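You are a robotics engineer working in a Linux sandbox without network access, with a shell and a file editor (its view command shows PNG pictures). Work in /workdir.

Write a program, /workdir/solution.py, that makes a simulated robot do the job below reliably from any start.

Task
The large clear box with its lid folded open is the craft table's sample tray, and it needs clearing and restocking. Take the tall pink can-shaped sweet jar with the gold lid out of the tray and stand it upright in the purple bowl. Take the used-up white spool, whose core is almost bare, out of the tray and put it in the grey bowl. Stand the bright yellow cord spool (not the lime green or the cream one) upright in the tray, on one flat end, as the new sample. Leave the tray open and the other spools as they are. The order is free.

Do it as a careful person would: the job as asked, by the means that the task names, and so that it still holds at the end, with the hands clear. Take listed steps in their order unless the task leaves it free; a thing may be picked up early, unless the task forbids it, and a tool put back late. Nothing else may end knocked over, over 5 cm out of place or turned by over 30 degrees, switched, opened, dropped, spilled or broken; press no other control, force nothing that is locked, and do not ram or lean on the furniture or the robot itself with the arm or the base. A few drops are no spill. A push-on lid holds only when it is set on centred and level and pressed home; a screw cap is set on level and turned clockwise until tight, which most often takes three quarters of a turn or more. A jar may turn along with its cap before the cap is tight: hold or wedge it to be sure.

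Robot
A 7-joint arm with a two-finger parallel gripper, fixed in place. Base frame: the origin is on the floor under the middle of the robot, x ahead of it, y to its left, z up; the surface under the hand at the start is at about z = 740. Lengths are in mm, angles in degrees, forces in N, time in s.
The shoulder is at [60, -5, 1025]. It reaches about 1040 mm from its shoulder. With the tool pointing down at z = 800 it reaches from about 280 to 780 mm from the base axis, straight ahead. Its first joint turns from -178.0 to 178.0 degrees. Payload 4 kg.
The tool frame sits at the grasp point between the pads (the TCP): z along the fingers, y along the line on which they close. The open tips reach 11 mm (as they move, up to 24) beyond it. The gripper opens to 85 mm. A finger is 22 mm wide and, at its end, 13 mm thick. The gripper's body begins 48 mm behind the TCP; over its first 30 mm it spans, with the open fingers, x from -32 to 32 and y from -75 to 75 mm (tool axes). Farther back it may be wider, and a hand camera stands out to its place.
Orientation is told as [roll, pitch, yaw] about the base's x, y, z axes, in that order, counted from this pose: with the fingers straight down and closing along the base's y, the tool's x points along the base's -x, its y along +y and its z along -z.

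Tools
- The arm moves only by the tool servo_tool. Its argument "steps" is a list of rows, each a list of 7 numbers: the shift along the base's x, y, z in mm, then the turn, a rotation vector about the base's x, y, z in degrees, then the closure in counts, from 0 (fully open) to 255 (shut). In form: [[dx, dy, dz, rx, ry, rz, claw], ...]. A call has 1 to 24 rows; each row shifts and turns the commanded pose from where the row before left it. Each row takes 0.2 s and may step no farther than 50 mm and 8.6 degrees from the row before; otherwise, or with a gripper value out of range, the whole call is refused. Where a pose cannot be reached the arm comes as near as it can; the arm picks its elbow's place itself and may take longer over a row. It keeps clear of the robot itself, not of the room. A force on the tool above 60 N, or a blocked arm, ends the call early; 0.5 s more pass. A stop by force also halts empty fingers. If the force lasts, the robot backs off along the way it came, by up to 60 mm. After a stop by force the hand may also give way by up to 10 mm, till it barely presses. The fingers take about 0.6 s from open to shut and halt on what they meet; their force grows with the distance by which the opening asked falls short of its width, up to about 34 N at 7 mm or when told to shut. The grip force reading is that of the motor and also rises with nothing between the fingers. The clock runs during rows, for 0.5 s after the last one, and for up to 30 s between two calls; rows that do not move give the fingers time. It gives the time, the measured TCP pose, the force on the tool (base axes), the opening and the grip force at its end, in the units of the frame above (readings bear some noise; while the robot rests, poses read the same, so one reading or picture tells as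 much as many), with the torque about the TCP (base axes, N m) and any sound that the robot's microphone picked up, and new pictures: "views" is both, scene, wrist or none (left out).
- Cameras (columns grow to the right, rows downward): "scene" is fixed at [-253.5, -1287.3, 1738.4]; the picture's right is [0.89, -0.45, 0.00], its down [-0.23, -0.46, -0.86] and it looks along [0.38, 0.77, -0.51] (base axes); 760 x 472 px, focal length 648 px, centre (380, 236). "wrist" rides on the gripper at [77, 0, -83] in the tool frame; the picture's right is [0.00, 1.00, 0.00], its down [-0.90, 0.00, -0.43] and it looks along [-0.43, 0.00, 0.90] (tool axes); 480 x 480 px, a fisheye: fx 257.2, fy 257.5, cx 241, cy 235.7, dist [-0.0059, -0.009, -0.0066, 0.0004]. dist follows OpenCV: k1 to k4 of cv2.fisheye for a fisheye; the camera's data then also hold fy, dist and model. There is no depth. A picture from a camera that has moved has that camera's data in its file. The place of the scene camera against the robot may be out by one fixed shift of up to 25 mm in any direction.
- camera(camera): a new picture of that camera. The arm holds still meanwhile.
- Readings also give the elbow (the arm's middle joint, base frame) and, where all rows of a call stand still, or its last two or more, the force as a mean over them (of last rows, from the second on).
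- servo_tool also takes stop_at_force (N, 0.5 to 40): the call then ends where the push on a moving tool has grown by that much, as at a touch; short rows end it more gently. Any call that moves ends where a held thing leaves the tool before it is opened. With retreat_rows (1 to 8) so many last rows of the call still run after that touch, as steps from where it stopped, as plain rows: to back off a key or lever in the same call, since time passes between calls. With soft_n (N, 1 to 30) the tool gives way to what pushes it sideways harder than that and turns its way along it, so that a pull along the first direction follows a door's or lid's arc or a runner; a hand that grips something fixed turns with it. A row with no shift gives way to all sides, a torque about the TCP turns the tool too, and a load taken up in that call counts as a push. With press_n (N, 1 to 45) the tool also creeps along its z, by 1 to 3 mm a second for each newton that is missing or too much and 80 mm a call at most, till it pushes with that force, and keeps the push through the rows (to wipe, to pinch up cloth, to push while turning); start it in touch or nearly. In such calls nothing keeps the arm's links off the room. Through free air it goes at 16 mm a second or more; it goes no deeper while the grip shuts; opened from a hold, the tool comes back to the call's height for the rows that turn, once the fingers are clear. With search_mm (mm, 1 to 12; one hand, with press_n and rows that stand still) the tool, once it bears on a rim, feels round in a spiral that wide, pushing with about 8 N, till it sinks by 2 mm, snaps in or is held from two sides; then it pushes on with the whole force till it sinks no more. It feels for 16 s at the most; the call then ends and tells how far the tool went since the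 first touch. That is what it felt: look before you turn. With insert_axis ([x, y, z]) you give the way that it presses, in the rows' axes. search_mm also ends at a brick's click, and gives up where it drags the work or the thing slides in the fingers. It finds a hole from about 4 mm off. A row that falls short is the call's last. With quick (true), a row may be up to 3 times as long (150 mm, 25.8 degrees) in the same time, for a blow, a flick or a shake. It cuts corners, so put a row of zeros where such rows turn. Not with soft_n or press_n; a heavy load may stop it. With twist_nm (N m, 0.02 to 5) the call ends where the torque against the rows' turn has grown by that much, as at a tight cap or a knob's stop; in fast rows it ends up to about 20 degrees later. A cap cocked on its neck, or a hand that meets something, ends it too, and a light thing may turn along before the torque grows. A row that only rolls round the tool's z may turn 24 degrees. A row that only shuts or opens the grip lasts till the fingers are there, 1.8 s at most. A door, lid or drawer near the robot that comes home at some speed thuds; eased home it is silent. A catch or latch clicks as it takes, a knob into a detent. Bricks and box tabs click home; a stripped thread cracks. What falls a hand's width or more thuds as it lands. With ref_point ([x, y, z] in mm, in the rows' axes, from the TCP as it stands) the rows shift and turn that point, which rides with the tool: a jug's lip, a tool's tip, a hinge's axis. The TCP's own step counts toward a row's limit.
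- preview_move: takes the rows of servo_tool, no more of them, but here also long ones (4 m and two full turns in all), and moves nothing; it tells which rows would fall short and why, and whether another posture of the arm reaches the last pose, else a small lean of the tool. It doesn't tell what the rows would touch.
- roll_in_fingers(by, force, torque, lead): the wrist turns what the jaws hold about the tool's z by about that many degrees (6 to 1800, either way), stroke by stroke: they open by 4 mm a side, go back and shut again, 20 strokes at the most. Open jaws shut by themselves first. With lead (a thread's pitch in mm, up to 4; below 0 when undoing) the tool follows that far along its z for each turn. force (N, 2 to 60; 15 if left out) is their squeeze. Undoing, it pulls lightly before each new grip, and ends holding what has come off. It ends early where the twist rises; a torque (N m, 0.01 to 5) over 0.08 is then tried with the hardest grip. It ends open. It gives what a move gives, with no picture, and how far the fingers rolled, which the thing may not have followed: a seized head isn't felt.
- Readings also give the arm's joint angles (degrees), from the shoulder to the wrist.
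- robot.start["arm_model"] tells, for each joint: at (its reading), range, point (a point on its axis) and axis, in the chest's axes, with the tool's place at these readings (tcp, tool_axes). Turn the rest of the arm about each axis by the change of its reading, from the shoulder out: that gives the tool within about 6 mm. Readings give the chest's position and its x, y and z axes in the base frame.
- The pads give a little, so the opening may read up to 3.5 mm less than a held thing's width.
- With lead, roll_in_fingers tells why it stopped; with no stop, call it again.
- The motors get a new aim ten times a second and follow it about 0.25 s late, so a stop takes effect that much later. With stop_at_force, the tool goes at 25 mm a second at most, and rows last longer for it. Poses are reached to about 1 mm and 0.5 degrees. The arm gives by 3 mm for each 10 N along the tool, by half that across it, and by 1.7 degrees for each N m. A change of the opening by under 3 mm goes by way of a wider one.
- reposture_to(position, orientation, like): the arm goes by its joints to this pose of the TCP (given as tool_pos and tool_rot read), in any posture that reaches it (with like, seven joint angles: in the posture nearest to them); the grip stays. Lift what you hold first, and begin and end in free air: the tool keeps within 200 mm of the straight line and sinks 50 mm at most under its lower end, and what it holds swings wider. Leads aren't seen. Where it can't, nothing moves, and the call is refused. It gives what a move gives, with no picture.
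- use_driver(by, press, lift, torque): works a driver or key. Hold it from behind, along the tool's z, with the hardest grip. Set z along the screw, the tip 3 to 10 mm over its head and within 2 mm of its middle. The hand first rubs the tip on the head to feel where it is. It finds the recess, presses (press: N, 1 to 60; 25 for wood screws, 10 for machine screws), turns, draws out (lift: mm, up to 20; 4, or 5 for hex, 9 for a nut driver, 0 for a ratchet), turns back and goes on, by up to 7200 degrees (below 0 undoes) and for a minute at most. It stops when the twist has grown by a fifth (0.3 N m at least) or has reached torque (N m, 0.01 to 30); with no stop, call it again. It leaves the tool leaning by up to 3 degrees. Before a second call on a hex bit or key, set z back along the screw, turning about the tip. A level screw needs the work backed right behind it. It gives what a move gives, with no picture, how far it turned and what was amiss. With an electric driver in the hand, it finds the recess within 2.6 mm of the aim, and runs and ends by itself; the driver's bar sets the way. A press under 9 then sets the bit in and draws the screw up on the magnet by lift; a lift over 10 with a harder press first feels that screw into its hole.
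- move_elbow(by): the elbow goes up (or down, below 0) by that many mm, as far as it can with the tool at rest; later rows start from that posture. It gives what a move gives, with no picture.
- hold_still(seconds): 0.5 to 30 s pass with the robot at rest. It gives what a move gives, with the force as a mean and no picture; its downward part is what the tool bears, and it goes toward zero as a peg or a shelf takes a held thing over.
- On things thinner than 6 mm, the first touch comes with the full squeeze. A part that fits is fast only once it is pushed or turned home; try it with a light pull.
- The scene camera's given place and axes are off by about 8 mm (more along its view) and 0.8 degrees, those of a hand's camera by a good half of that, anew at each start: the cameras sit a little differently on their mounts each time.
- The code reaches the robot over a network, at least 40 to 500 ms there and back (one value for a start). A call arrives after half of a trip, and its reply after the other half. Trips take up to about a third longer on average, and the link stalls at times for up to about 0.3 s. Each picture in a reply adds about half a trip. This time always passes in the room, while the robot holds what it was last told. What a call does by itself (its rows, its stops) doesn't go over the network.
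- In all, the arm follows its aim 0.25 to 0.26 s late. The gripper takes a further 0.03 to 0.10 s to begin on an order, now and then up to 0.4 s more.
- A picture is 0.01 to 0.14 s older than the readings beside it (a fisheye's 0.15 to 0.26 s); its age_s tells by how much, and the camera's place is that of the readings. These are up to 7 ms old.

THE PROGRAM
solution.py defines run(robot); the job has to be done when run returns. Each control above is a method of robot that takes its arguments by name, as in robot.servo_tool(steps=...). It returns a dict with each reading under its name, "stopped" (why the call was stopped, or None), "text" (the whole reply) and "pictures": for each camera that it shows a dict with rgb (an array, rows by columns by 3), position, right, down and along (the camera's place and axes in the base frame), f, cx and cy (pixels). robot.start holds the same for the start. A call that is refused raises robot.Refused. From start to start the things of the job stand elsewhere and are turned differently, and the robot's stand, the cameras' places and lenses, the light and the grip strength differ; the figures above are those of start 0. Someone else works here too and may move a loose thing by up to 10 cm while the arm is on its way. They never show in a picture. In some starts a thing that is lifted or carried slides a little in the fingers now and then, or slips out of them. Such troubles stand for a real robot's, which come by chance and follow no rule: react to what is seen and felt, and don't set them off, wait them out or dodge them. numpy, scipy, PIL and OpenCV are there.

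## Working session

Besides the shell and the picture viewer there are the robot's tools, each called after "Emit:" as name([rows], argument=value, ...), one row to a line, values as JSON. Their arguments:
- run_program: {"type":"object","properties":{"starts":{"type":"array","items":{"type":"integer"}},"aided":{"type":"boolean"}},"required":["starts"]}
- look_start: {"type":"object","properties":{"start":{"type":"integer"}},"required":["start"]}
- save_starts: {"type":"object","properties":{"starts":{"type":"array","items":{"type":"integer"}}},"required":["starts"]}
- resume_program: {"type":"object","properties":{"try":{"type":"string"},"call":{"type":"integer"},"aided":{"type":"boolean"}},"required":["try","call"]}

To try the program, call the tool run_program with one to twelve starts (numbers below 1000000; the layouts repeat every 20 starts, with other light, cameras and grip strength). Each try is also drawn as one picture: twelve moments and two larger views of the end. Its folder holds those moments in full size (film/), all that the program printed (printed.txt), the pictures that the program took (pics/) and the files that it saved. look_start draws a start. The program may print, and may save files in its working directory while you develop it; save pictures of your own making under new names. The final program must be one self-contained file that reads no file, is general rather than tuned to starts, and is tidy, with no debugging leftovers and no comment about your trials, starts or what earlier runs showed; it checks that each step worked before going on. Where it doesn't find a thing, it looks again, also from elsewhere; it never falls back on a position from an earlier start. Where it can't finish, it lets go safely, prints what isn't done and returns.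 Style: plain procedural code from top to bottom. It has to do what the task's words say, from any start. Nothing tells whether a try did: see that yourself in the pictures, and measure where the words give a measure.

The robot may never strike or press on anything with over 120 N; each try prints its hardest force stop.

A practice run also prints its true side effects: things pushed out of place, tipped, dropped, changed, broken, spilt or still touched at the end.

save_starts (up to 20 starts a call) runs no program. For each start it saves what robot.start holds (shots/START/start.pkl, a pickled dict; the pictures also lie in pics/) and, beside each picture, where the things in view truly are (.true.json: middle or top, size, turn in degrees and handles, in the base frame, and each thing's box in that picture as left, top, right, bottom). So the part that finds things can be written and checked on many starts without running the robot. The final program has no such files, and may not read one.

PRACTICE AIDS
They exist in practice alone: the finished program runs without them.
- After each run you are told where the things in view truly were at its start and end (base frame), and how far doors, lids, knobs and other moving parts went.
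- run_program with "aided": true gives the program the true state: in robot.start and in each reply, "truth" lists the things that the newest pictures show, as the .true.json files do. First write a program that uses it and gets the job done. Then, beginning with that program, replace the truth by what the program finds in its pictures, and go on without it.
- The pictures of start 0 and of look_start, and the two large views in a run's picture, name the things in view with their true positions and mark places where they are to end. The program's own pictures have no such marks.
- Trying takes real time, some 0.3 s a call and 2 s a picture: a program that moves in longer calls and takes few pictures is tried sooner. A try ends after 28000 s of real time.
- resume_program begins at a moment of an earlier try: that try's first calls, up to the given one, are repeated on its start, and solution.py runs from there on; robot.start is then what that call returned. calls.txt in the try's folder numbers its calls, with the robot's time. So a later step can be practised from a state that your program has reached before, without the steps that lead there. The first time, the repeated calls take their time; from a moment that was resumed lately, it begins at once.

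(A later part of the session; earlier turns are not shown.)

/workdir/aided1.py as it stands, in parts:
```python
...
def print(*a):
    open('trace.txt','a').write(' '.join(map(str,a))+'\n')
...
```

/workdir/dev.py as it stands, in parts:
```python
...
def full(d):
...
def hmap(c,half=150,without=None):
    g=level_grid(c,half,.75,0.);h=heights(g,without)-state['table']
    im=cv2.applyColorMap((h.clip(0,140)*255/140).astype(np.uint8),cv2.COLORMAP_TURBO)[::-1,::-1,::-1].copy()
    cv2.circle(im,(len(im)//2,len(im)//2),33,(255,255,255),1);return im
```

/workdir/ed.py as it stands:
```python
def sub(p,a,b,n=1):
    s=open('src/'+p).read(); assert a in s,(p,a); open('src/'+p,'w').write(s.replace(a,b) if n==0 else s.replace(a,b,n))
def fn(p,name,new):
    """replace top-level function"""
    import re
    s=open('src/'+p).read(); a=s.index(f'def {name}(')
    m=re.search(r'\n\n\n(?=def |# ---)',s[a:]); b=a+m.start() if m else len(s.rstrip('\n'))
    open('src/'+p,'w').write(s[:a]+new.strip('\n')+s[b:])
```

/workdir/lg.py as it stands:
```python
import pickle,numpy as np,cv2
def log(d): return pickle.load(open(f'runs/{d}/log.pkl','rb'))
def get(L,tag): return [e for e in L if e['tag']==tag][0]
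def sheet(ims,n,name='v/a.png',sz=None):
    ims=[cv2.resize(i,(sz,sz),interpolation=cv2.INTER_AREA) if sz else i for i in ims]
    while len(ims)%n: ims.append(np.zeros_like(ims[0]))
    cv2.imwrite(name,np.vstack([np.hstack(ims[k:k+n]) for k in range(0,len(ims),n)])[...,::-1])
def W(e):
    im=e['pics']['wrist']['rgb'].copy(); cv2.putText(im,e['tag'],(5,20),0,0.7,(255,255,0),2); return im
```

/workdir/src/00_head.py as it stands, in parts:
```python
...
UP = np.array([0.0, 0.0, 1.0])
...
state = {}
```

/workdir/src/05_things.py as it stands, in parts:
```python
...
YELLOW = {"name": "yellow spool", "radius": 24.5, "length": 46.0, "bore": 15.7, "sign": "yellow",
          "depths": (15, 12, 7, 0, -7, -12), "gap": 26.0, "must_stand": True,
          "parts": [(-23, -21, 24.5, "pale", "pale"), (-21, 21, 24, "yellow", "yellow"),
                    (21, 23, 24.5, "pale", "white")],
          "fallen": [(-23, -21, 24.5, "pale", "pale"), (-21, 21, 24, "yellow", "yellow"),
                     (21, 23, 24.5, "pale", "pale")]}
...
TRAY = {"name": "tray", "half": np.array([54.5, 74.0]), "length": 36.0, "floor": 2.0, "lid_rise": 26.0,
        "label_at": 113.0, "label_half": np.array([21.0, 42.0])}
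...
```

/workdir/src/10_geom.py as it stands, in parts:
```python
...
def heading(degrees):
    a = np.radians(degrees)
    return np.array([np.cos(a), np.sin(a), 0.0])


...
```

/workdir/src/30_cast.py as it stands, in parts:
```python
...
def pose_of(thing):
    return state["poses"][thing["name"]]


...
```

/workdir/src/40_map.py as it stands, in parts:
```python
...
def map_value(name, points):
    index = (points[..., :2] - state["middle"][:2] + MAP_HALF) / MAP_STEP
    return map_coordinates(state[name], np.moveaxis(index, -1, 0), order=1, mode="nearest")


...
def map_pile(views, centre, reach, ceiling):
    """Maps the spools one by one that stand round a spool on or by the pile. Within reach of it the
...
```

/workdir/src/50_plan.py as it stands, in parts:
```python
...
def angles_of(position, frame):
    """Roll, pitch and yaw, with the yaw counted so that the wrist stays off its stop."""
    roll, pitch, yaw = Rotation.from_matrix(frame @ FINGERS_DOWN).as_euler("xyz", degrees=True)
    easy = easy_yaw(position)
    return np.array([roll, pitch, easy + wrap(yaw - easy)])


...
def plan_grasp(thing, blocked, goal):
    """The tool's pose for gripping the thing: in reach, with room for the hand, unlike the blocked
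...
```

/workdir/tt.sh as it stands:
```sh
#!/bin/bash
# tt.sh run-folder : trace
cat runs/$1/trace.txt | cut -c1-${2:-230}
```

```bash
cd /workdir && ./tt.sh 032_start15 170 | sed -n '1,/DROP used/p' | head -130; cat h_drop.py
```

```text
#0P start 503,-60,1017 0,0,0 g85   
#1 repos 490,-191,1040 0,0,100 g85   
#2P  490,-189,1040 0,0,100 g85   
#3P  480,1,1080 1,8,-180 g85   
#4P  571,61,1020 0,36,-180 g85   
#5P  489,281,1039 0,0,-95 g85   
  calibrate  -> 611 [3,-1,1,0,0,0]742.79 [4s]
  find tray -> {0.00 1.56 [322,61,761]}  [6s]
  find purple -> {[398,267,768] UP 0.84}  
  find grey -> {[323,-275,773] UP 0.84}  
  find sweet -> {[320,93,811] UP 0.82}  [4s]
  find used-up -> {[320,17,767] UP 0.66}  [18s]
  find yellow -> {[882,165,811] UP 0.48}  [21s]
#6P  274,174,937 0,0,-160 g85   
#7P  336,4,937 0,0,-160 g85   
  find sweet -> {[320,93,810] UP 0.84}  
  find tray -> {0.00 1.88 [321,60,761]}  
  find purple -> {[397,265,768] UP 0.87}  
  find used-up -> {[322,17,771] UP 0.90}  
  is_in sweet purple -> False  
  plan_grasp sweet purple -> {([320,93,835],rpy[0, 0, -162]) UP}  
#8P  319,94,907 0,0,-162 g85   
#9P  319,94,833 0,0,-162 g85   
#10  320,94,834 0,0,-162 g69   
  pick sweet purple -> {[1,0,24] [0.0,0.0,-1.0]}  
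  plan_set_down  -> {([396,265,836],rpy[0, 0, -162]) 133.79}  
#11P  320,94,880 0,0,-162 g69    |jar 320,94,853 t0
  check_load  -> None {[1,0,24] [0.0,0.0,-1.0]} 
  plan_set_down  -> {([396,265,836],rpy[0, 0, -162]) 134.56}  
#12P  338,137,889 0,0,-162 g69    |jar 339,137,861 t0
  find purple -> {[397,265,768] UP 0.98}  
  plan_set_down  -> {([397,265,836],rpy[0, 0, -162]) 134.83}  
#13P  358,180,896 0,0,-162 g69    |jar 359,180,868 t0
  DROP sweet jar [359,180,872]
#14  358,180,896 0,0,-162 g85    |jar 259,180,775 t90 |kit 404,280,765 t0 |used-up 329,-149,765 t0 |slop 320,-339,770 t0 |card 336,-132,758 t0
#15  358,180,896 0,0,-162 g0    |jar 244,193,775 t90
#16  398,181,968 0,0,-152 g0   
#17P  437,183,936 0,1,-142 g85   
#18P  327,325,935 0,1,-142 g85   
  find purple -> {[404,280,768] UP 0.95}  
#19P  297,250,936 0,0,-149 g85   
#20P  390,96,936 0,0,-149 g85   
  find sweet -> {[243,193,778] [-0.67,-0.74,0.0] 0.91}  [5s]
#21P  296,121,936 0,0,-133 g85   
#22P  165,245,937 0,0,-133 g85   
  find sweet -> {[246,196,778] [-0.66,-0.75,0.0] 0.87}  
  find tray -> None  
  find purple -> {[404,279,768] UP 0.92}  
  find used-up -> {[426,-65,782] [0.5,-0.72,0.49] 0.50}  [5s]
  plan_grasp sweet purple -> {([246,196,778],rpy[0, 0, -132]) [-0.66,-0.75,0.0]}  
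  is_in sweet purple -> False  
  plan_grasp sweet purple -> {([246,196,778],rpy[0, 0, -132]) [-0.66,-0.75,0.0]}  
#23P  244,196,843 0,0,-131 g85   
#24P  241,194,776 0,0,-131 g85   
#25  241,194,776 0,0,-131 g68    |jar 242,195,774 t90
  pick sweet purple -> {[1,0,-2] [-1.0,-0.0,0.0]}  
  plan_set_down  -> None  
  free_spots sweet -> ([311,434,743],[381,454,743],[301,504,743],[451,434,743])  
  plan_set_down  -> {([311,435,776],rpy[0, 0, 88]) 127.83}  
#26P  242,194,790 0,0,-131 g68    |jar 243,195,788 t90
  check_load  -> None {[1,0,-2] [-1.0,-0.0,0.0]} 
#27P  234,251,791 1,0,-161 g70    |jar 234,251,775 t90
  check_load  -> None {[-2,0,14] [-1.0,0.0,0.05]} 
  plan_set_down  -> {([311,433,796],rpy[0, 0, 89]) 129.89}  
#28P  234,251,808 0,0,-161 g70    |jar 234,251,792 t90
#29P  234,308,808 0,0,169 g70    |jar 234,309,792 t90
  plan_set_down  -> {([311,433,796],rpy[0, 0, 89]) 128.44}  
#30P  260,356,809 0,0,140 g70    |jar 260,356,793 t90
  plan_set_down  -> {([311,433,796],rpy[0, 0, 90]) 127.60}  
#31P  289,401,808 0,0,111 g70    |jar 289,401,792 t90
  plan_set_down  -> {([311,433,796],rpy[0, 0, 91]) 126.81}  
#32P  309,435,808 0,0,91 g70    |jar 309,435,792 t90
  plan_set_down  -> {([311,433,796],rpy[0, 0, 91]) 126.21}  
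#33  310,435,791 0,0,91 g70 STOP row 6: the force on the tool    |jar 310,434,775 t90
#34  310,435,791 0,0,91 g81    |jar 312,435,775 t90
#35  334,393,863 0,4,163 g81   
#36P  362,347,938 0,9,-120 g85   
#37P  205,437,939 0,9,-120 g85   
  find sweet -> {[311,434,778] [-0.08,1.0,0.0] 0.89}  [4s]
  find purple -> {[404,280,768] UP 0.93}  
  is_in sweet purple -> False  
  plan_grasp sweet purple -> {([309,463,786],rpy[0, 35, 94]) [-0.08,1.0,0.0]}  
#38  304,463,856 0,34,101 g85   
#39P  308,464,851 0,35,95 g85   
#40P  308,465,787 0,35,95 g85   
#41  308,465,787 0,35,95 g69   
  pick sweet purple -> {[21,0,26] [-0.82,-0.0,-0.57]}  
  plan_set_down  -> {([405,271,844],rpy[0, -55, 94]) 133.66}  
#42P  308,466,838 0,35,95 g69    |jar 310,434,826 t90
  check_load  -> None {[21,0,26] [-0.82,-0.0,-0.57]} 
  plan_set_down  -> {([405,271,844],rpy[0, -55, 94]) 135.42}  
#43P  344,435,880 0,17,95 g69    |jar 346,408,859 t72
  find purple -> {[404,281,768] UP 0.95}  
  plan_set_down  -> {([405,272,844],rpy[0, -55, 94]) 136.86}  
#44P  363,383,909 0,-6,95 g69    |jar 364,367,879 t49
  find purple -> {[403,280,768] UP 0.95}  
  plan_set_down  -> {([404,271,844],rpy[0, -55, 94]) 137.25}  
#45P  382,330,916 0,-30,95 g69    |jar 382,328,882 t25
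  find purple -> {[404,279,768] UP 0.98}  
  plan_set_down  -> {([405,270,844],rpy[0, -55, 94]) 135.38}  
#46P  404,272,907 -1,-55,95 g68    |jar 403,288,870 t3
  check_load  -> None {[20,0,34] [-0.75,0.0,-0.66]} 
  find purple -> {[403,279,768] UP 0.96}  
  plan_set_down  -> {([405,266,849],rpy[0, -49, 94]) 137.86}  
#47P  404,268,911 -1,-49,95 g68    |jar 403,280,873 t3
  find purple -> {[403,280,768] UP 0.91}  
  plan_set_down  -> {([404,267,849],rpy[0, -49, 94]) 137.86}  
#48  403,269,849 0,-49,95 g68 STOP row 15: the force on the tool   |jar 403,281,810 t3
#49  403,269,849 0,-49,95 g79    |jar 403,278,809 t0
#50  421,233,913 0,-24,155 g79   
#51P  440,196,938 0,2,-141 g85   
#52P  325,334,936 0,2,-141 g85   
  find sweet -> {[403,278,812] UP 0.85}  
  find purple -> {[404,280,768] UP 0.94}  
  is_in sweet purple -> True  
  move_into sweet purple -> True  [78s]
#53P  426,24,938 0,0,170 g85   
#54P  395,-150,938 0,0,170 g85   
  find used-up -> {[329,-149,768] UP 0.89}  
#55P  360,-64,936 0,0,151 g85   
#56P  272,-222,937 0,0,151 g85   
  find used-up -> {[329,-150,767] UP 0.91}  
  find grey -> {[320,-339,773] UP 0.94}  
  is_in used-up grey -> False  
  plan_grasp used-up grey -> {([329,-150,781],rpy[0, 0, 150]) UP}  
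#57P  328,-150,829 0,0,150 g65   
#58P  328,-151,793 0,0,150 g65 STOP row 9: the force on the tool   
#59  328,-149,830 0,0,150 g58    |used-up 330,-146,765 t0 |card 337,-129,758 t0
  pick used-up grey -> None  
#60  299,-185,902 0,0,150 g58   

_carry = carry
def carry(robot, load, way):
    ok = _carry(robot, load, way)
    thing = load["thing"]
    rng = _T.setdefault("rng", np.random.default_rng(int(abs(sum(robot.start["tool_pos"])) * 10)))
    if ok and "drop" + thing["name"] not in _T and rng.random() < {"sweet jar": 0.12, "used-up spool": 0.2, "yellow spool": 0.13}[thing["name"]]:
        _T["drop" + thing["name"]] = 1
        _say('  DROP', thing["name"], _short(held_pose(load)["centre"]))
        set_fingers(robot, opening_for(thing))
        set_fingers(robot, 0)
        doubt_bowls_by(thing)
        return False
    return ok
```

```bash
cd /workdir && cat src/00_head.py src/05_things.py src/50_plan.py src/60_move.py
```

```text
"""Clears the sample tray and restocks it.

The hand camera is first calibrated on marks on the table. Each thing is then found by fitting a
model of its shape to the pictures, gripped where the hand has most room, carried low, set down by
touch and looked at again. A thing that was moved or has slipped is found anew and, if it fell
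over, stood up again; a bowl that it pushed aside is drawn back. Lengths are in mm, angles in degrees.
"""
import itertools

import cv2
import numpy as np
from scipy.ndimage import distance_transform_edt, map_coordinates
from scipy.optimize import least_squares
from scipy.spatial.transform import Rotation

UP = np.array([0.0, 0.0, 1.0])
FINGERS_DOWN = np.diag([-1.0, 1.0, -1.0])
WIDEST = 85.0           # the gripper's full opening
HALO = 6.0              # the band beside a thing that should not show its colour
GOOD_MATCH = 0.5        # the least score at which a thing counts as found
FAIR_MATCH = 0.3        # the same from afar or in the hand's shadow
TRAVEL_GAP = 22.0       # the room kept under the empty hand
LEG = 60.0              # the farthest that a load is carried between two checks
MAP_HALF, MAP_STEP = 840.0, 6.0

# What is known of the robot and the table; filled in as the job goes on.
state = {}

# Round things as stacks of cylinders about their middle: (from, to, radius, side, ends).
# "side" and "ends" name the colour layers that these faces show; "sign" is the layer searched for.
# "fallen" stands in for "parts" when the thing lies on its side, where the light falls on it otherwise.
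# "depths" are the distances below the top at which a standing thing may be gripped, the best first;
# "gap" is the room kept under it while it is carried.
JAR = {"name": "sweet jar", "radius": 35.0, "length": 130.0, "bore": 0.0, "sign": "pink",
       "depths": (40, 34, 28), "gap": 15.0, "must_stand": True,
       "parts": [(-65, 44, 35, "pink", "pink"), (44, 52, 32.5, "pink", "pink"), (52, 65, 30, "brim", "gold")]}
USED = {"name": "used-up spool", "radius": 24.5, "length": 46.0, "bore": 15.7, "sign": "white",
        "depths": (9, 4, -3, -8, -12), "gap": 26.0, "must_stand": False,
        "parts": [(-23, -21, 24.5, "pale", "pale"), (-21, 21, 17.5, "pale", "pale"),
                  (21, 23, 24.5, "pale", "white")],
        "fallen": [(-23, -21, 24.5, "pale", "pale"), (-21, -13, 17.5, "pale", "pale"),
                   (-13, 13, 17.5, "white", "white"), (13, 21, 17.5, "pale", "pale"), (21, 23, 24.5, "pale", "pale")]}
YELLOW = {"name": "yellow spool", "radius": 24.5, "length": 46.0, "bore": 15.7, "sign": "yellow",
          "depths": (15, 12, 7, 0, -7, -12), "gap": 26.0, "must_stand": True,
          "parts": [(-23, -21, 24.5, "pale", "pale"), (-21, 21, 24, "yellow", "yellow"),
                    (21, 23, 24.5, "pale", "white")],
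          "fallen": [(-23, -21, 24.5, "pale", "pale"), (-21, 21, 24, "yellow", "yellow"),
                     (21, 23, 24.5, "pale", "pale")]}
PURPLE = {"name": "purple bowl", "radius": 69.0, "length": 51.0, "bore": 0.0, "sign": "purple", "floor": 4.0,
          "parts": [(-25.5, 0, 56, "purple", "purple"), (0, 21, 63, "purple", "purple"),
                    (21, 25.5, 69, "purple", "purple")]}
GREY = {"name": "grey bowl", "radius": 69.0, "length": 61.0, "bore": 0.0, "sign": "grey", "floor": 4.0,
        "parts": [(26, 30.5, 69, "grey", "grey")]}
# The tray in its own axes: x points from its middle to the hinge, beyond which the open lid lies.
TRAY = {"name": "tray", "half": np.array([54.5, 74.0]), "length": 36.0, "floor": 2.0, "lid_rise": 26.0,
        "label_at": 113.0, "label_half": np.array([21.0, 42.0])}
JOBS = ((JAR, PURPLE), (USED, GREY), (YELLOW, TRAY))


# ---------------------------------------------------------------- planning

def box_points(x, y, z, spacing):
    """Points on the faces of a box."""
    ticks = [np.linspace(low, high, int(np.ceil((high - low) / spacing)) + 1) for low, high in (x, y, z)]
    points = np.stack(np.meshgrid(*ticks, indexing="ij"), -1)
    on_face = np.ones(points.shape[:3], bool)
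    on_face[1:-1, 1:-1, 1:-1] = False
    return points[on_face]


def tip_reach(opening):
    """How far the fingertips reach beyond the grasp point; they swing forward as they close."""
    return np.sqrt(57.0 ** 2 - (opening / 2 - 5) ** 2) - 32


def hand_points(opening):
    """Points on the fingers, their links, the gripper's body and the camera, in tool axes."""
    inner, tip = opening / 2, tip_reach(opening)
    finger = np.concatenate([box_points((-11, 11), (inner, inner + 13), (tip - 36, tip), 4.5),
                             box_points((-15, 15), (inner, inner + 31), (-48, tip - 38), 7)])
    return np.concatenate([finger, finger * [1, -1, 1],
                           box_points((-32, 32), (-45, 45), (-78, -48), 11),
                           box_points((-18, 18), (-inner - 32, inner + 32), (-78, -48), 14),
                           box_points((-68, 45), (-42, 42), (-130, -80), 20),
                           box_points((55, 100), (-22, 22), (-110, -68), 12),
                           box_points((-47, 100), (-47, 47), (-190, -135), 28)])


def thing_points(thing, centre, axis):
    u, v = across(axis)
    around = np.linspace(0, 2 * np.pi, 32, endpoint=False)[:, None]
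    ring = thing["radius"] * (np.cos(around) * u + np.sin(around) * v)
    return np.concatenate([centre + h * thing["length"] * axis + k * ring
                           for h in np.linspace(-0.5, 0.5, 7) for k in ((1, 0.5) if abs(h) == 0.5 else (1,))])


def distance_to_thing(thing, pose, points):
    along = (points - pose["centre"]) @ pose["axis"]
    out = np.linalg.norm(points - pose["centre"] - along[:, None] * pose["axis"], axis=1)
    return box_distance(np.column_stack([out, along]), [thing["radius"], thing["length"] / 2])


def angles_of(position, frame):
    """Roll, pitch and yaw, with the yaw counted so that the wrist stays off its stop."""
    roll, pitch, yaw = Rotation.from_matrix(frame @ FINGERS_DOWN).as_euler("xyz", degrees=True)
    easy = easy_yaw(position)
    return np.array([roll, pitch, easy + wrap(yaw - easy)])


def easy_yaw(position):
    """The yaw at which the last joint stands in the middle of its range."""
    return 180 + bearing(position - state["shoulder"])


def wrist_turn(position, frame):
    return abs(angles_of(position, frame)[2] - easy_yaw(position))


def in_reach(position, frame):
    upper, fore, hand = state["links"]
    wrist = position - hand * frame[:, 2] - state["shoulder"]
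    span = np.linalg.norm(wrist)
    bend = np.degrees(np.arccos(np.clip((span ** 2 - upper ** 2 - fore ** 2) / (2 * upper * fore), -1, 1)))
    if not 22 < bend < 142.5 or np.hypot(wrist[0], wrist[1]) < 110 or wrist_turn(position, frame) > 158:
        return False
    dip = np.degrees(np.arccos((span ** 2 + fore ** 2 - upper ** 2) / (2 * span * fore)))
    return angle_between(turn(np.cross(UP, wrist), dip) @ wrist, frame[:, 2]) < 110


def between(start, end, step, swing=7.5):
    """Poses from start to end, without the first, at most step mm and swing degrees apart."""
    a, b = angles_of(*start), angles_of(*end)
    count = int(max(1, np.ceil(np.linalg.norm(end[0] - start[0]) / step),
                    np.ceil((np.linalg.norm((b - a)[1:]) + abs(b - a)[0]) / swing)))
    return [(start[0] + (end[0] - start[0]) * s,
             Rotation.from_euler("xyz", a + (b - a) * s, degrees=True).as_matrix() @ FINGERS_DOWN)
            for s in np.arange(1, count + 1) / count]


def route(start, end, under, opening, load=None, bow=0.0):
    """Poses from start to end, or to just above it, that pass over the skyline "under", curving to the
    left by the share bow of the distance. With a load the way keeps low, so that a slip ends in a short
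    fall. None if out of reach."""
    points = hand_points(opening)
    if load:
        points = np.concatenate([points, thing_points(load["thing"], load["centre"], load["axis"])])
    poses = [start] + between(start, end, 8.0, 2.0)
    aside = bow * np.outer(np.sin(np.linspace(0, np.pi, len(poses))), np.cross(UP, end[0] - start[0]))
    poses = [(position + by, frame) for (position, frame), by in zip(poses, aside)]
    need = np.zeros(len(poses))
    for i, (position, frame) in enumerate(poses):
        spread = points @ frame.T
        top = under(position + spread, bool(load and level_distance(position, start[0]) < 30))
        need[i] = (top - spread[:, 2]).max() + (load["thing"]["gap"] if load else TRAVEL_GAP)
    need[-1] = max(need[-1], end[0][2])
    if not load:
        need = np.maximum(need, [position[2] for position, _ in poses])
    apart = np.abs(np.subtract.outer(*[np.arange(len(poses))] * 2))
    need = (need - 4.5 * np.maximum(apart - 1, 0)).max(1)
    need = np.maximum(need, start[0][2] - 10.0 * apart[0])
    way = [(np.append(position[:2], z), frame) for (position, frame), z in zip(poses, need)]
    if not all(in_reach(*pose) for pose in way[3::3] + way[-1:]):
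        return None
    rise = between(start, way[0], 25.0) + [way[0]] if way[0][0][2] > start[0][2] + 1 else []
    return rise + way[3:-1:3] + way[-1:] + (between(way[-1], end, 25.0) if not load else [])


def opening_for(thing):
    return min(WIDEST, 2 * thing["radius"] + 16)


def releasing():
    """The opening that just frees what the fingers hold."""
    return min(state["reading"]["finger_gap"] + 10, WIDEST)


def setting_upright(axis):
    """The least turn that makes an axis point up."""
    return turn(np.cross(axis, UP), angle_between(axis, UP))


def tightness(free):
    """The cost of leaving the hand so little room."""
    return max(7 - free, 0) + 3 * max(3 - free, 0)


def plan_grasp(thing, blocked, goal):
    """The tool's pose for gripping the thing: in reach, with room for the hand, unlike the blocked
    poses, and such that the hand leans no more than it must at the goal. None if there is none."""
    pose, goal_place = pose_of(thing), pose_of(goal)["centre"]
    room = room_near(pose["centre"], thing)
    wide, shut = hand_points(opening_for(thing)), hand_points(2 * thing["radius"])
    palm = wide[wide[:, 2] <= -48]
    lean = lean_of(pose)
    axes = [pose["axis"], -pose["axis"]] if thing is YELLOW and lean > 60 else [pose["axis"]]
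    if lean < 8:
        yaws, tilts, offsets = range(0, 360, 6), (0, 12, 24, 30, 35, 40), (0, 7) if thing is YELLOW else (0,)
    else:
        # A spool that lies flat can be gripped by its ends as well.
        yaws = bearing(pose["axis"]) + np.arange(0, 360, 90 if thing["bore"] and lean > 80 else 180)
        tilts, offsets = range(-55, 56, 5), (0, 4, 8)
    depths = thing["depths"] if lean < 50 else (65, 52, 42, 36, 30, 24) if thing is JAR else (23,)
    must_lean = not all(in_reach(goal_place + rise * UP, hand_frame(easy_yaw(goal_place)))
                        for rise in (thing["length"] / 2, 170))
    best = (np.inf, None)
    for axis, yaw, tilt in itertools.product(axes, yaws, tilts):
        frame = hand_frame(yaw, tilt)
        later = angle_between((setting_upright(axis) @ frame)[:, 2], -UP) if thing["must_stand"] else abs(tilt)
        for (rank, depth), offset in itertools.product(enumerate(depths), offsets):
            # To gain room the grip may be a little short of a standing thing's axis, or above that of any other.
            position = pose["centre"] + axis * (thing["length"] / 2 - depth)
            position += offset * (heading(yaw) if lean < 8 else UP)
            cost = ((1.1 if lean < 50 else 0.6) * rank + 0.25 * offset + 0.03 * abs(tilt)
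                    + 0.03 * later + 0.25 * max(later - 50, 0) + 8 * (must_lean and later < 20)
                    + 0.01 * wrist_turn(position, frame))
            for place, way in blocked:
                cost += 5 * (np.linalg.norm(position - place) < 12 and abs(frame[:, 1] @ way[:, 1]) > 0.96)
                cost += 3 * (frame[:, 1] @ way[:, 1] > 0.7)
            if cost > best[0] or not (in_reach(position, frame) and in_reach(position + 60 * UP, frame)):
                continue
            if distance_to_thing(thing, pose, position + palm @ frame.T).min() < 4:
                continue
            hand = position + np.concatenate([wide, shut]) @ frame.T
            free, below_foot = room(hand).min(), ((hand - pose["centre"]) @ axis).min() < 2 - thing["length"] / 2
            cost += tightness(free) + 10 * (thing["must_stand"] and below_foot)
            if free > 0 and cost < best[0]:
                best = (cost, (position, frame), axis)
    return best[1] and {"pose": best[1], "axis": best[2]}


def plan_set_down(load, feet, hover, frames, lean_cost=0.0):
    """The way to hover mm above one of the places, and the tool's pose with the load resting there.
    Of the given tool frames, each at any yaw, the one with most room is taken. None if there is none."""
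    thing, start = load["thing"], state["aim"]
    room = room_near(feet[0], thing)
    hand, body = hand_points(releasing()), thing_points(thing, load["centre"], load["axis"])
    options = []
    for (rank, (foot, level)), yaw in itertools.product(enumerate(itertools.product(feet, frames)), range(0, 360, 10)):
        frame = turn(UP, yaw) @ level
        position = foot - frame @ load["centre"] * [1, 1, 0] - UP * (body @ frame.T)[:, 2].min()
        if not in_reach(position, frame) or room(position + body @ frame.T + 14 * UP).min() <= 0:
            continue
        free = room(position + hand @ frame.T).min()
        swing = abs(angles_of(position, frame)[2] - angles_of(*start)[2])
        if free > 0:
            options.append((3 * rank + 0.03 * swing + 0.01 * wrist_turn(position, frame) + tightness(free)
                            + lean_cost * abs(wrap(bearing(frame @ load["axis"]) - easy_yaw(position) + 180)),
                            position, frame))
    under, far = skyline(start[0], feet[0], thing), level_distance(start[0], feet[0]) > 150
    plans, tried = [], []
    for cost, position, frame in sorted(options, key=lambda option: option[0]):
        if (far or not plans) and len(tried) < 10 and all(angle_between(frame[:, 0], x) > 35 for x in tried):
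            tried.append(frame[:, 0])
            for bow in (0.0, -0.15, 0.15) if far and len(plans) < 7 else (0.0,):
                way = route(start, (position + hover * UP, frame), under, state["reading"]["finger_gap"], load, bow)
                if way:
                    height = np.mean([pose[0][2] for pose in way])
                    plans.append({"way": way, "rest": (position, frame), "cost": cost + 0.15 * height + 4 * abs(bow)})
    return min(plans, key=lambda plan: plan["cost"], default=None)


def free_spots(thing, near):
    """Places on the bare table with room all round, in easy reach, the nearest first."""
    step = 10.0
    grid = level_grid(near, 400, step, state["table"])
    taken = (heights(grid, thing) > state["table"] + 12) | (map_value("bare", grid) < 0.3)
    room = distance_transform_edt(np.pad(~taken, 1))[1:-1, 1:-1] * step
    out = level_distance(grid, state["shoulder"])
    cost = level_distance(grid, near) + 4 * np.maximum(110 - room, 0) + 2 * np.maximum(370 - out, 0)
    cost[(room < thing["length"] / 2 + 20) | (out > 680)] = np.inf
    spots = []
    while len(spots) < 4 and np.isfinite(cost.min()):
        spots.append(grid[np.unravel_index(cost.argmin(), cost.shape)])
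        cost[level_distance(grid, spots[-1]) < 70] = np.inf
    return spots
# ---------------------------------------------------------------- moving

def measured():
    reading = state["reading"]
    frame = Rotation.from_euler("xyz", reading["tool_rot"], degrees=True).as_matrix() @ FINGERS_DOWN
    return np.array(reading["tool_pos"], float), frame


def follow(robot, poses, opening, look=False, **options):
    """Takes the tool through the poses. True if it got to the last one.
    With look, it comes to rest there and state["view"] is the new picture."""
    closure = int(round(255 * (1 - opening / WIDEST)))
    rows, (position, frame) = [], state["aim"]
    for to, to_frame in poses + poses[-1:] * look:
        shift, swing = to - position, Rotation.from_matrix(to_frame @ frame.T).as_rotvec(degrees=True)
        parts = int(max(np.linalg.norm(shift) / 49, np.linalg.norm(swing) / 8.5)) + 1
        rows += [[*(shift / parts).tolist(), *(swing / parts).tolist(), closure]] * parts
        position, frame = to, to_frame
    state["opening"] = opening
    for first in range(0, len(rows), 24):
        shown = look and first + 24 >= len(rows)
        state["reading"] = robot.servo_tool(steps=rows[first:first + 24], views="wrist" if shown else "none", **options)
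        if state["reading"]["stopped"]:
            break
    if state["reading"]["stopped"] or np.linalg.norm(measured()[0] - position) > 8:
        state["aim"] = measured()
        return False
    state["aim"] = (position, frame)
    if look:
        state["view"] = read_view(state["reading"]["pictures"]["wrist"])
    return True


def shift(robot, by, opening, step=25.0, **options):
    position, frame = state["aim"]
    return follow(robot, between((position, frame), (position + by, frame), step), opening, **options)


def set_fingers(robot, opening):
    follow(robot, [state["aim"]] * 3, opening)


def release(robot):
    """Opens just enough to free a thing. Fingers that jam against a bowl's sides would take
    the bowl along, so they then shut again and open a little higher up."""
    opening = releasing()
    set_fingers(robot, opening)
    for _ in range(3):
        if state["reading"]["finger_gap"] > opening - 0.9:
            return
        set_fingers(robot, 0)
        shift(robot, 7 * UP, 0)
        set_fingers(robot, opening)


def holding():
    return state["opening"] == 0 and state["reading"]["finger_gap"] > 20


def reposture(robot, position, frame):
    """Swings the empty hand to a pose high over the table, with the elbow up."""
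    height = state["table"] + 260
    if state["aim"][0][2] < height - 5:
        inward = unit((state["shoulder"] - state["aim"][0]) * [1, 1, 0])
        far = max(level_distance(state["aim"][0], state["shoulder"]) - 700, 0)
        shift(robot, UP * min(70, height - state["aim"][0][2]), state["opening"])
        shift(robot, UP * (height - state["aim"][0][2]) + inward * far, state["opening"], step=40.0)
    position = np.append(position[:2], max(position[2], height))
    roll, pitch, yaw = angles_of(position, frame)
    like = [easy_yaw(position) - 180, 20, 0, 100, 0, 60, yaw - easy_yaw(position)]
    try:
        state["reading"] = robot.reposture_to(position=position.tolist(), like=[float(a) for a in like],
                                              orientation=[float(roll), float(pitch), float(wrap(yaw))])
    except robot.Refused:
        return
    state["aim"] = measured()


def travel(robot, position, frame, opening):
    """Takes the empty hand to a pose and takes a picture there. True if it got there."""
    way = route(state["aim"], (position, frame), skyline(state["aim"][0], position),
                opening if opening == state["opening"] else WIDEST)
    if way and opening > state["opening"]:
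        follow(robot, way[:len(way) // 2 + 1], state["opening"])
        way = way[len(way) // 2:]
    if way and follow(robot, way, opening, look=True):
        return True
    reposture(robot, position, frame)
    way = route(state["aim"], (position, frame), skyline(state["aim"][0], position), opening)
    return bool(way) and follow(robot, way, opening, look=True)


def viewpoint(target, side, height):
    """A pose of the tool from which the camera has a place in clear view, from a little to one side."""
    out = unit((target - state["shoulder"]) * [1, 1, 0])
    far = ramp(level_distance(target, state["shoulder"]), 420, 760)
    frame = hand_frame(easy_yaw(target), 36 * far)
    position = target + side * np.cross(UP, out) - out * (15 + 150 * far)
    position[2] = state["table"] + height
    for _ in range(40):
        if in_reach(position, frame):
            break
        position += out * (10 if far < 0.5 else -10)
    return position, frame


def look_at(robot, target, height=195.0, side=90.0):
    """Two pictures of a place, from left and right."""
    if np.dot(np.cross(UP, target - state["shoulder"]), state["aim"][0] - target) < 0:
        side = -side
    if abs(state["reading"]["joint angles"][2]) > 60:
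        reposture(robot, *viewpoint(target, side, height))
    return [state["view"] for s in (side, -side) if travel(robot, *viewpoint(target, s, height), WIDEST)]
```

```bash
cd /workdir && ./tt.sh 032_start6 170 | sed -n '/DROP yellow/,$p' | head -50; cat build.sh
```

```text
  DROP yellow spool [836,105,837]
#62  837,105,846 0,24,169 g65    |cord 835,108,767 t10
#63  837,105,846 0,24,169 g0   
#64  740,141,901 0,31,179 g0   
#65P  662,170,937 0,36,-172 g85   
#66P  686,-8,937 0,36,-172 g85   
  find yellow -> {[833,108,769] [0.03,0.17,0.99] 0.84}  
  plan_grasp yellow tray -> None  
  is_in yellow tray -> False  
  plan_grasp yellow tray -> None  
  pick yellow tray -> None  
#67P  683,-7,937 0,36,-172 g85   
#68P  657,172,937 0,36,-172 g85   
  find yellow -> {[833,108,769] [0.03,0.17,0.98] 0.83}  
  plan_grasp yellow tray -> None  
  is_in yellow tray -> False  
  plan_grasp yellow tray -> None  
  pick yellow tray -> None  
#69P  657,172,937 0,36,-172 g85   
#70P  682,-7,938 0,36,-172 g85   
  find yellow -> {[833,107,769] [0.03,0.17,0.98] 0.83}  
  plan_grasp yellow tray -> None  
  is_in yellow tray -> False  
  plan_grasp yellow tray -> None  
  pick yellow tray -> None  
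#71P  682,-7,938 0,36,-172 g85   
#72P  657,173,937 0,36,-172 g85   
  find yellow -> {[833,108,769] [0.03,0.17,0.98] 0.84}  
  plan_grasp yellow tray -> None  
  is_in yellow tray -> False  
  plan_grasp yellow tray -> None  
  pick yellow tray -> None  
#73P  657,173,938 0,36,-172 g85   
#74P  682,-8,937 0,36,-172 g85   
  find yellow -> {[833,108,769] [0.03,0.17,0.98] 0.83}  
  plan_grasp yellow tray -> None  
  is_in yellow tray -> False  
  plan_grasp yellow tray -> None  
  pick yellow tray -> None  
#75P  682,-8,937 0,36,-172 g85   
#76P  658,172,937 0,36,-172 g85   
  find yellow -> {[833,107,769] [0.03,0.18,0.98] 0.84}  
  plan_grasp yellow tray -> None  
  is_in yellow tray -> False  
  plan_grasp yellow tray -> None  
  pick yellow tray -> None  
#77P  658,172,937 0,36,-172 g85   
#78P  683,-6,937 0,36,-172 g85   
  find yellow -> {[832,108,770] [0.03,0.17,0.98] 0.83}  
  plan_grasp yellow tray -> None  
#!/bin/bash
# build.sh [final | extra files...]
cd /workdir
python3 - "$@" <<'P'
import sys,glob
parts=[open(f).read().strip('\n') for f in sorted(glob.glob('src/*.py'))]
s=parts[0]+'\n\n'+'\n\n\n'.join(parts[1:])+'\n'
if sys.argv[1:]!=['final']:
    s+=open('debug_tail.py').read()+''.join(open(f).read() for f in sys.argv[1:])
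open('solution.py','w').write(s)
compile(s,'solution.py','exec')
P
```

```bash
cd /workdir && ls runs/032_start6 runs/032_start6/film | head -40; cat dev.py; cat src/40_map.py
```

```text
runs/032_start6:
calls.txt
film
film.png
log.pkl
pics
printed.txt
solution.py
trace.txt

runs/032_start6/film:
00_0s.png
01_51s.png
02_72s.png
03_98s.png
04_117s.png
05_135s.png
06_167s.png
07_198s.png
08_246s.png
09_298s.png
10_333s.png
11_371s.png
import glob,pickle,numpy as np,cv2
from lg import *
for f in sorted(glob.glob('/workdir/src/*.py')): exec(compile(open(f).read(),f,'exec'),globals())
def tr(e,name):
    t=e['r']['truth']
    if isinstance(t,dict): t=t['things']
    return [x for x in t if x['name']==name]
RUNS=['003_start0']+[f'004_start{i}' for i in range(1,11)]
def usecal(d):
    state['mount'],state['table']=pickle.load(open(f'/workdir/v/cal_{d}.pkl','rb'))
def plane(v,c,u,w,half,res=0.25,tick=10):
    t=np.arange(-half,half,res);a,b=np.meshgrid(t,t)
    im=from_above(v,'rgb',np.array(c,float)+a[...,None]*u+b[...,None]*w).copy()
    for k in np.arange(-(half//tick)*tick,half,tick):
        i=int((k+half)/res); col=(255,0,0) if k==0 else (0,255,0)
        im[i,::6]=col; im[::6,i]=col
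    return im
class R0: start=pickle.load(open('/workdir/shots/0/start.pkl','rb'))
begin(R0)
def show(d,tags,n=4,sz=None):
    L=log(d);sheet([W(get(L,str(t))) for t in tags],n,sz=sz)
def at(d,tags,survey=True):
    L=log(d);begin(R0)
    e=get(L,str(tags[-1]));state['mount'],state['table']=e['mount'],e['table']
    map_clutter([read_view(x['pics']['wrist']) for x in L[:5]])
    state['clutter'][:]=np.minimum(state['clutter'],state['table'])
    state['reading']=e['r'];state['aim']=measured()
    return [read_view(get(L,str(t))['pics']['wrist']) for t in tags]
def full(d):
    L=log(d);begin(R0)
    e=L[6];state['mount'],state['table']=e['mount'],e['table']
    V=[read_view(x['pics']['wrist']) for x in L[:5]];map_clutter(V);state['raw']=state['clutter'].copy()
    import re
    N={'tray':TRAY,'purple':PURPLE,'grey':GREY,'sweet':JAR,'used-up':USED,'yellow':YELLOW}
    def setp(l):
        m=re.match(r'\s+find (\S+) -> \{\[(.*?)\] (UP|\[.*?\]) (\S+)\}',l)
        if m: state['poses'][N[m[1]]['name']]=dict(centre=np.array(eval(m[2]),float),axis=UP if m[3]=='UP' else unit(eval(m[3])),match=float(m[4]))
        m=re.match(r'\s+find tray -> \{(\S+) (\S+) \[(.*?)\]',l)
        if m: state['poses']['tray']=dict(centre=np.array(eval(m[3]),float),yaw=float(m[1]),match=float(m[2]))
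    T=open(f'/workdir/runs/{d}/trace.txt').read().splitlines()
    k=[i for i,l in enumerate(T) if l.startswith('#6')][0]
    for l in T[:k]: setp(l)
    for t in (TRAY,PURPLE,GREY,JAR,USED): unmap(t,pose_of(t))
    def upto(tag):
        on=False
        for l in T:
            if l.startswith('#') and on: break
            if l.startswith(f'#{tag}P'): on=True
            setp(l)
        state['reading']=get(L,str(tag))['r'];state['aim']=measured()
        return [read_view(get(L,str(t))['pics']['wrist']) for t in (tag-1,tag) if any(x['tag']==str(t) for x in L)]
    return upto
def hmap(c,half=150,without=None):
    g=level_grid(c,half,.75,0.);h=heights(g,without)-state['table']
    im=cv2.applyColorMap((h.clip(0,140)*255/140).astype(np.uint8),cv2.COLORMAP_TURBO)[::-1,::-1,::-1].copy()
    cv2.circle(im,(len(im)//2,len(im)//2),33,(255,255,255),1);return im
# ---------------------------------------------------------------- what stands on the table

def map_value(name, points):
    index = (points[..., :2] - state["middle"][:2] + MAP_HALF) / MAP_STEP
    return map_coordinates(state[name], np.moveaxis(index, -1, 0), order=1, mode="nearest")


def map_clutter(views):
    """Maps how high things may stand: space is free where some picture shows the table top
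    or a sheet of paper behind it."""
    grid = level_grid(state["middle"], MAP_HALF, MAP_STEP, state["table"])
    floors, bare = [], np.zeros(grid.shape[:2], bool)
    for view in views:
        seen = from_above(view, "seen", grid) > 0.99
        paper = (from_above(view, "paper", grid) > 0.5).astype(np.uint8)
        paper = cv2.morphologyEx(cv2.morphologyEx(paper, cv2.MORPH_CLOSE, disc(2)), cv2.MORPH_OPEN, disc(5)) > 0
        blue = cv2.morphologyEx((from_above(view, "blue", grid) > 0.5).astype(np.uint8), cv2.MORPH_OPEN, disc(1)) > 0
        floors.append(((blue | paper) & seen).astype(np.float32))
        bare |= blue & seen
    outlines = cv2.findContours(bare.astype(np.uint8), cv2.RETR_EXTERNAL, cv2.CHAIN_APPROX_SIMPLE)[0]
    solid = np.zeros(bare.shape, np.uint8)
    if outlines:
        cv2.fillConvexPoly(solid, cv2.convexHull(max(outlines, key=cv2.contourArea)), 1)
    state["on_table"] = cv2.erode(solid, disc(1)).astype(float)
    solid = cv2.erode(solid, disc(4))
    clutter = np.full(bare.shape, state["table"])
    for rise in range(0, 140, 10):
        solid = cv2.dilate(solid, disc(rise // 10 % 2))
        for view, floor in zip(views, floors):
            place = camera_pose(view, state["mount"])[0]
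            stretch = (place[2] - state["table"]) / (place[2] - state["table"] - rise)
            index = (place + (grid - place) * stretch - grid[0, 0]) / MAP_STEP
            solid &= sample(floor, index[..., 1], index[..., 0]) < 0.9
        clutter[solid > 0] = state["table"] + rise + 10
    specks = clutter < state["table"] + 35
    clutter[specks] = cv2.morphologyEx(clutter, cv2.MORPH_OPEN, disc(1))[specks]
    state.update(clutter=clutter, bare=bare.astype(float))


def unmap(thing, pose):
    """Takes a thing with a model of its own out of the clutter map."""
    grid = level_grid(state["middle"], MAP_HALF, MAP_STEP, 0.0)
    if thing is TRAY:
        inside = box_distance(tray_axes(grid, pose) - [TRAY["half"][0], 0], TRAY["half"] * [2, 1]) < 40
    else:
        inside = level_distance(grid, pose["centre"]) < thing["radius"] + 55
    state["clutter"][inside], state["bare"][inside] = state["table"], 1.0


def map_pile(views, centre, reach, ceiling):
    """Maps the spools one by one that stand round a spool on or by the pile. Within reach of it the
    clutter map is cut down to about its foot, apart from what rises above the ceiling."""
    clutter, grid = state["clutter"], level_grid(state["middle"], MAP_HALF, MAP_STEP, 0.0)
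    near = (level_distance(grid, centre) < reach) & (clutter < ceiling)
    clutter[near] = np.minimum(clutter[near], max(centre[2] - YELLOW["length"] / 2, state["table"] + 18))
    state["neighbours"] += [other for other in rings(views, centre, 130, 0.6) if level_distance(other, centre) > 40]


def cylinder_top(thing, pose, grid):
    """The height of a round thing over each point of a grid, taken generously."""
    axis, radius = pose["axis"], thing["radius"]
    top = np.full(grid.shape[:2], -np.inf)
    lean = np.hypot(axis[0], axis[1])
    end = thing["length"] / 2 - 0.5 * radius * lean
    for along in np.linspace(-end, end, 2 if lean < 0.05 else 12):
        centre = pose["centre"] + along * axis
        inside = level_distance(grid, centre) < radius
        top[inside] = np.maximum(top[inside], centre[2] + radius * lean)
    return top


def lid_distance(points):
    return box_distance(tray_axes(points, pose_of(TRAY)) - [2 * TRAY["half"][0] + 2, 0], TRAY["half"])


def tray_top(grid, thing):
    """The height of the tray's walls and lid over each point of a grid. Should the thing
    have come down on the lid, the tray has rocked over and the lid lies at the thing's foot."""
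    table, xy, half = state["table"], tray_axes(grid, pose_of(TRAY)), TRAY["half"]
    lid = table + TRAY["length"] + TRAY["lid_rise"] * (0.25 + 0.75 * ramp(xy[..., 0], half[0], 3 * half[0]))
    if thing and lid_distance(pose_of(thing)["centre"]) < 0.7 * thing["radius"]:
        lid = np.minimum(lid, lowest(thing, pose_of(thing)))
    wall = table + TRAY["length"] * (np.abs(box_distance(xy, half)) < 2)
    return np.maximum(wall, np.where(lid_distance(grid) < 2, lid, table))


def heights(grid, without=None):
    """The height of whatever stands at each point of a grid."""
    table, poses = state["table"], state["poses"]
    top = map_value("clutter", grid)
    for centre in state["neighbours"]:
        top = np.maximum(top, cylinder_top(YELLOW, {"centre": centre, "axis": UP}, grid))
    for thing, goal in JOBS:
        if thing is not without and thing["name"] in poses:
            top = np.maximum(top, cylinder_top(thing, poses[thing["name"]], grid))
        if goal["name"] not in poses:
            continue
        if goal is TRAY:
            top = np.maximum(top, tray_top(grid, without))
        else:
            out = level_distance(grid, poses[goal["name"]]["centre"]) / goal["radius"]
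            top = np.maximum(top, table + goal["length"] * ramp(out, 0.72, 0.95) * (out < 1.02))
    return top


def skyline(start, end, without=None):
    """Returns a function that tells how high things stand under points between two places,
    or within a wide or a narrow margin beside them."""
    step = 2.5
    grid = level_grid((start + end) / 2, level_distance(start, end) / 2 + 280, step, 0.0)
    top = heights(grid, without).astype(np.float32)
    tops = {True: cv2.dilate(top, disc(1)), False: cv2.dilate(top, disc(4))}

    def under(points, narrow):
        index = np.rint((points - grid[0, 0])[:, :2] / step).astype(int).clip(0, len(grid) - 1)
        return tops[narrow][index[:, 0], index[:, 1]]

    return under


def room_near(centre, without):
    """Returns a function that tells how far points near a place are from anything solid."""
    step, half = 2.5, 190.0
    grid = level_grid(centre, half, step, 0.0)
    levels = state["table"] + np.arange(0, 190, step)
    above = levels - heights(grid, without)[..., None]
    distance = distance_transform_edt(above > step / 2) * step
    distance = np.where(distance > 0, distance - step / 4, above.clip(-8, 0))
    corner = grid[0, 0] + UP * state["table"]
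    return lambda points: map_coordinates(distance, np.moveaxis((points - corner) / step, -1, 0),
                                          order=1, mode="nearest")
```

View /workdir/runs/032_start6/film/11_371s.png

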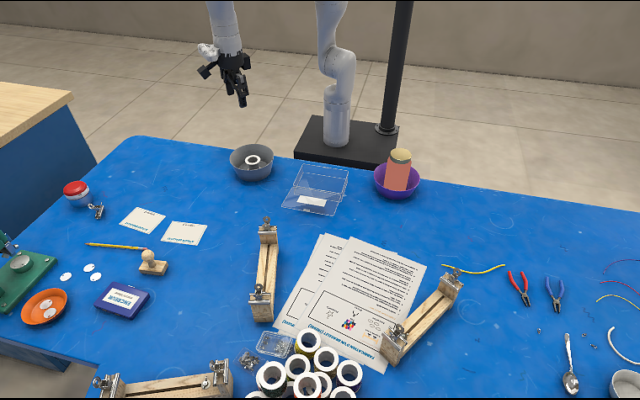

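```bash
cd /workdir && ls runs/032_start6/pics | tail -5; python3 - <<'P'
from dev import *
L=log('032_start6')
sheet([W(get(L,str(t))) for t in (65,66)],2)
P
```

```text
109_wrist.png
110_wrist.json
110_wrist.png
111_wrist.json
111_wrist.png
```

View /workdir/v/a.png

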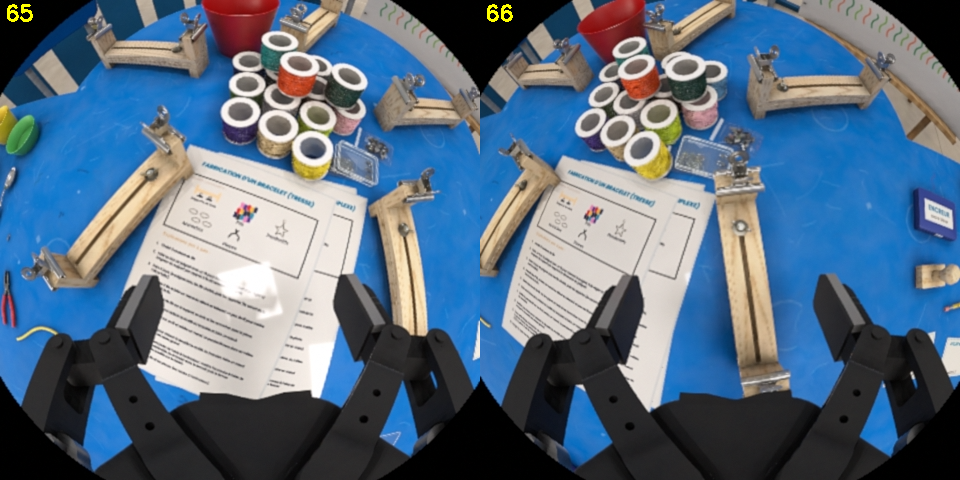

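```bash
cd /workdir && cp -r src /tmp/src_bak_033 && python3 - <<'P'
from ed import *
sub('50_plan.py','''    if lean < 8:
        yaws, tilts''','''    if lean < 15:
        yaws, tilts''')
sub('50_plan.py','(heading(yaw) if lean < 8 else UP)','(heading(yaw) if lean < 15 else UP)')
P
cat > t24.py <<'P'
from dev import *
upto=full('032_start6')
V=upto(66)
c=pose_of(YELLOW)['centre'];print(pose_of(YELLOW), map_value("clutter", c[None]))
map_pile(V,c,70,c[2]+35)
print(state['neighbours'])
g=plan_grasp(YELLOW,[],TRAY);print(g and (g['pose'][0],angles_of(*g['pose'])))
cv2.imwrite('v/a.png',hmap(c,150,YELLOW)[...,::-1])
P
python3 t24.py
```

```text
{'centre': array([833., 108., 769.]), 'axis': array([0.02985259, 0.1691647 , 0.98513559]), 'match': 0.84} [872.32465614]
[array([857., 153., 769.]), array([884. , 103.5, 769. ]), array([872., 201., 769.]), array([921.5, 199.5, 769. ])]
None
```

View /workdir/v/a.png

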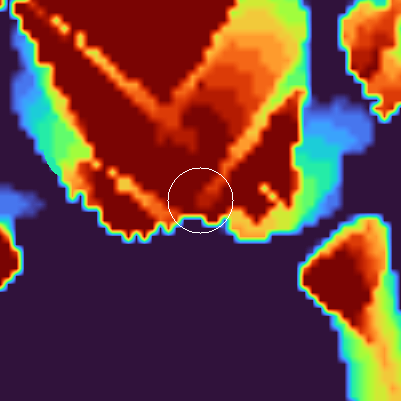

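```bash
cd /workdir && ./tt.sh 032_start6 150 | grep -n -B6 -A3 'pick yellow' | head -30
```

```text
131-  find yellow -> {[880,114,811] UP 0.85}  
132-  is_in yellow tray -> False  
133-  plan_grasp yellow tray -> {([880,114,819],rpy[0, 24, 180]) UP}  
134-#57P  880,113,877 0,24,-180 g65   
135-#58P  881,113,819 0,24,-180 g65   
136-#59  881,113,820 0,24,-180 g49    |cord 882,113,808 t0
137:  pick yellow tray -> {[-4,0,8] [0.41,0.0,-0.91]}  
138-  plan_set_down  -> {([319,10,776],rpy[0, 24, 30]) 132.17}  
139-#60P  881,114,846 0,24,-180 g49    |cord 882,114,834 t0
140-  check_load  -> None {[-4,0,8] [0.41,0.0,-0.91]} 
--
147-#65P  662,170,937 0,36,-172 g85   
148-#66P  686,-8,937 0,36,-172 g85   
149-  find yellow -> {[833,108,769] [0.03,0.17,0.99] 0.84}  
150-  plan_grasp yellow tray -> None  
151-  is_in yellow tray -> False  
152-  plan_grasp yellow tray -> None  
153:  pick yellow tray -> None  
154-#67P  683,-7,937 0,36,-172 g85   
155-#68P  657,172,937 0,36,-172 g85   
156-  find yellow -> {[833,108,769] [0.03,0.17,0.98] 0.83}  
157-  plan_grasp yellow tray -> None  
158-  is_in yellow tray -> False  
159-  plan_grasp yellow tray -> None  
160:  pick yellow tray -> None  
161-#69P  657,172,937 0,36,-172 g85   
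162-#70P  682,-7,938 0,36,-172 g85   
163-  find yellow -> {[833,107,769] [0.03,0.17,0.98] 0.83}  
164-  plan_grasp yellow tray -> None  
165-  is_in yellow tray -> False  
```

```bash
cd /workdir && cat > t24.py <<'P'
from dev import *
upto=full('032_start6')
V=upto(56)
c=pose_of(YELLOW)['centre'];print(c)
map_pile(V,c,110,np.inf)
V=upto(66)
c=pose_of(YELLOW)['centre'];print(pose_of(YELLOW), map_value("clutter", c[None]))
if map_value("clutter", c[None])[0]>c[2]: map_pile(V,c,70,c[2]+35)
print(state['neighbours'])
g=plan_grasp(YELLOW,[],TRAY);print(g and (g['pose'][0],angles_of(*g['pose'])))
cv2.imwrite('v/a.png',hmap(c,150,YELLOW)[...,::-1])
P
python3 t24.py
```

```text
[880. 114. 811.]
{'centre': array([833., 108., 769.]), 'axis': array([0.02985259, 0.1691647 , 0.98513559]), 'match': 0.84} [788.]
[array([931.,  72., 811.]), array([932.5, 136.5, 811. ]), array([979. , 163.5, 811. ]), array([857., 153., 769.]), array([884. , 103.5, 769. ]), array([872., 201., 769.]), array([921.5, 199.5, 769. ])]
(array([827.29179145, 109.04363153, 791.65811854]), array([  0.,  24., 204.]))
```

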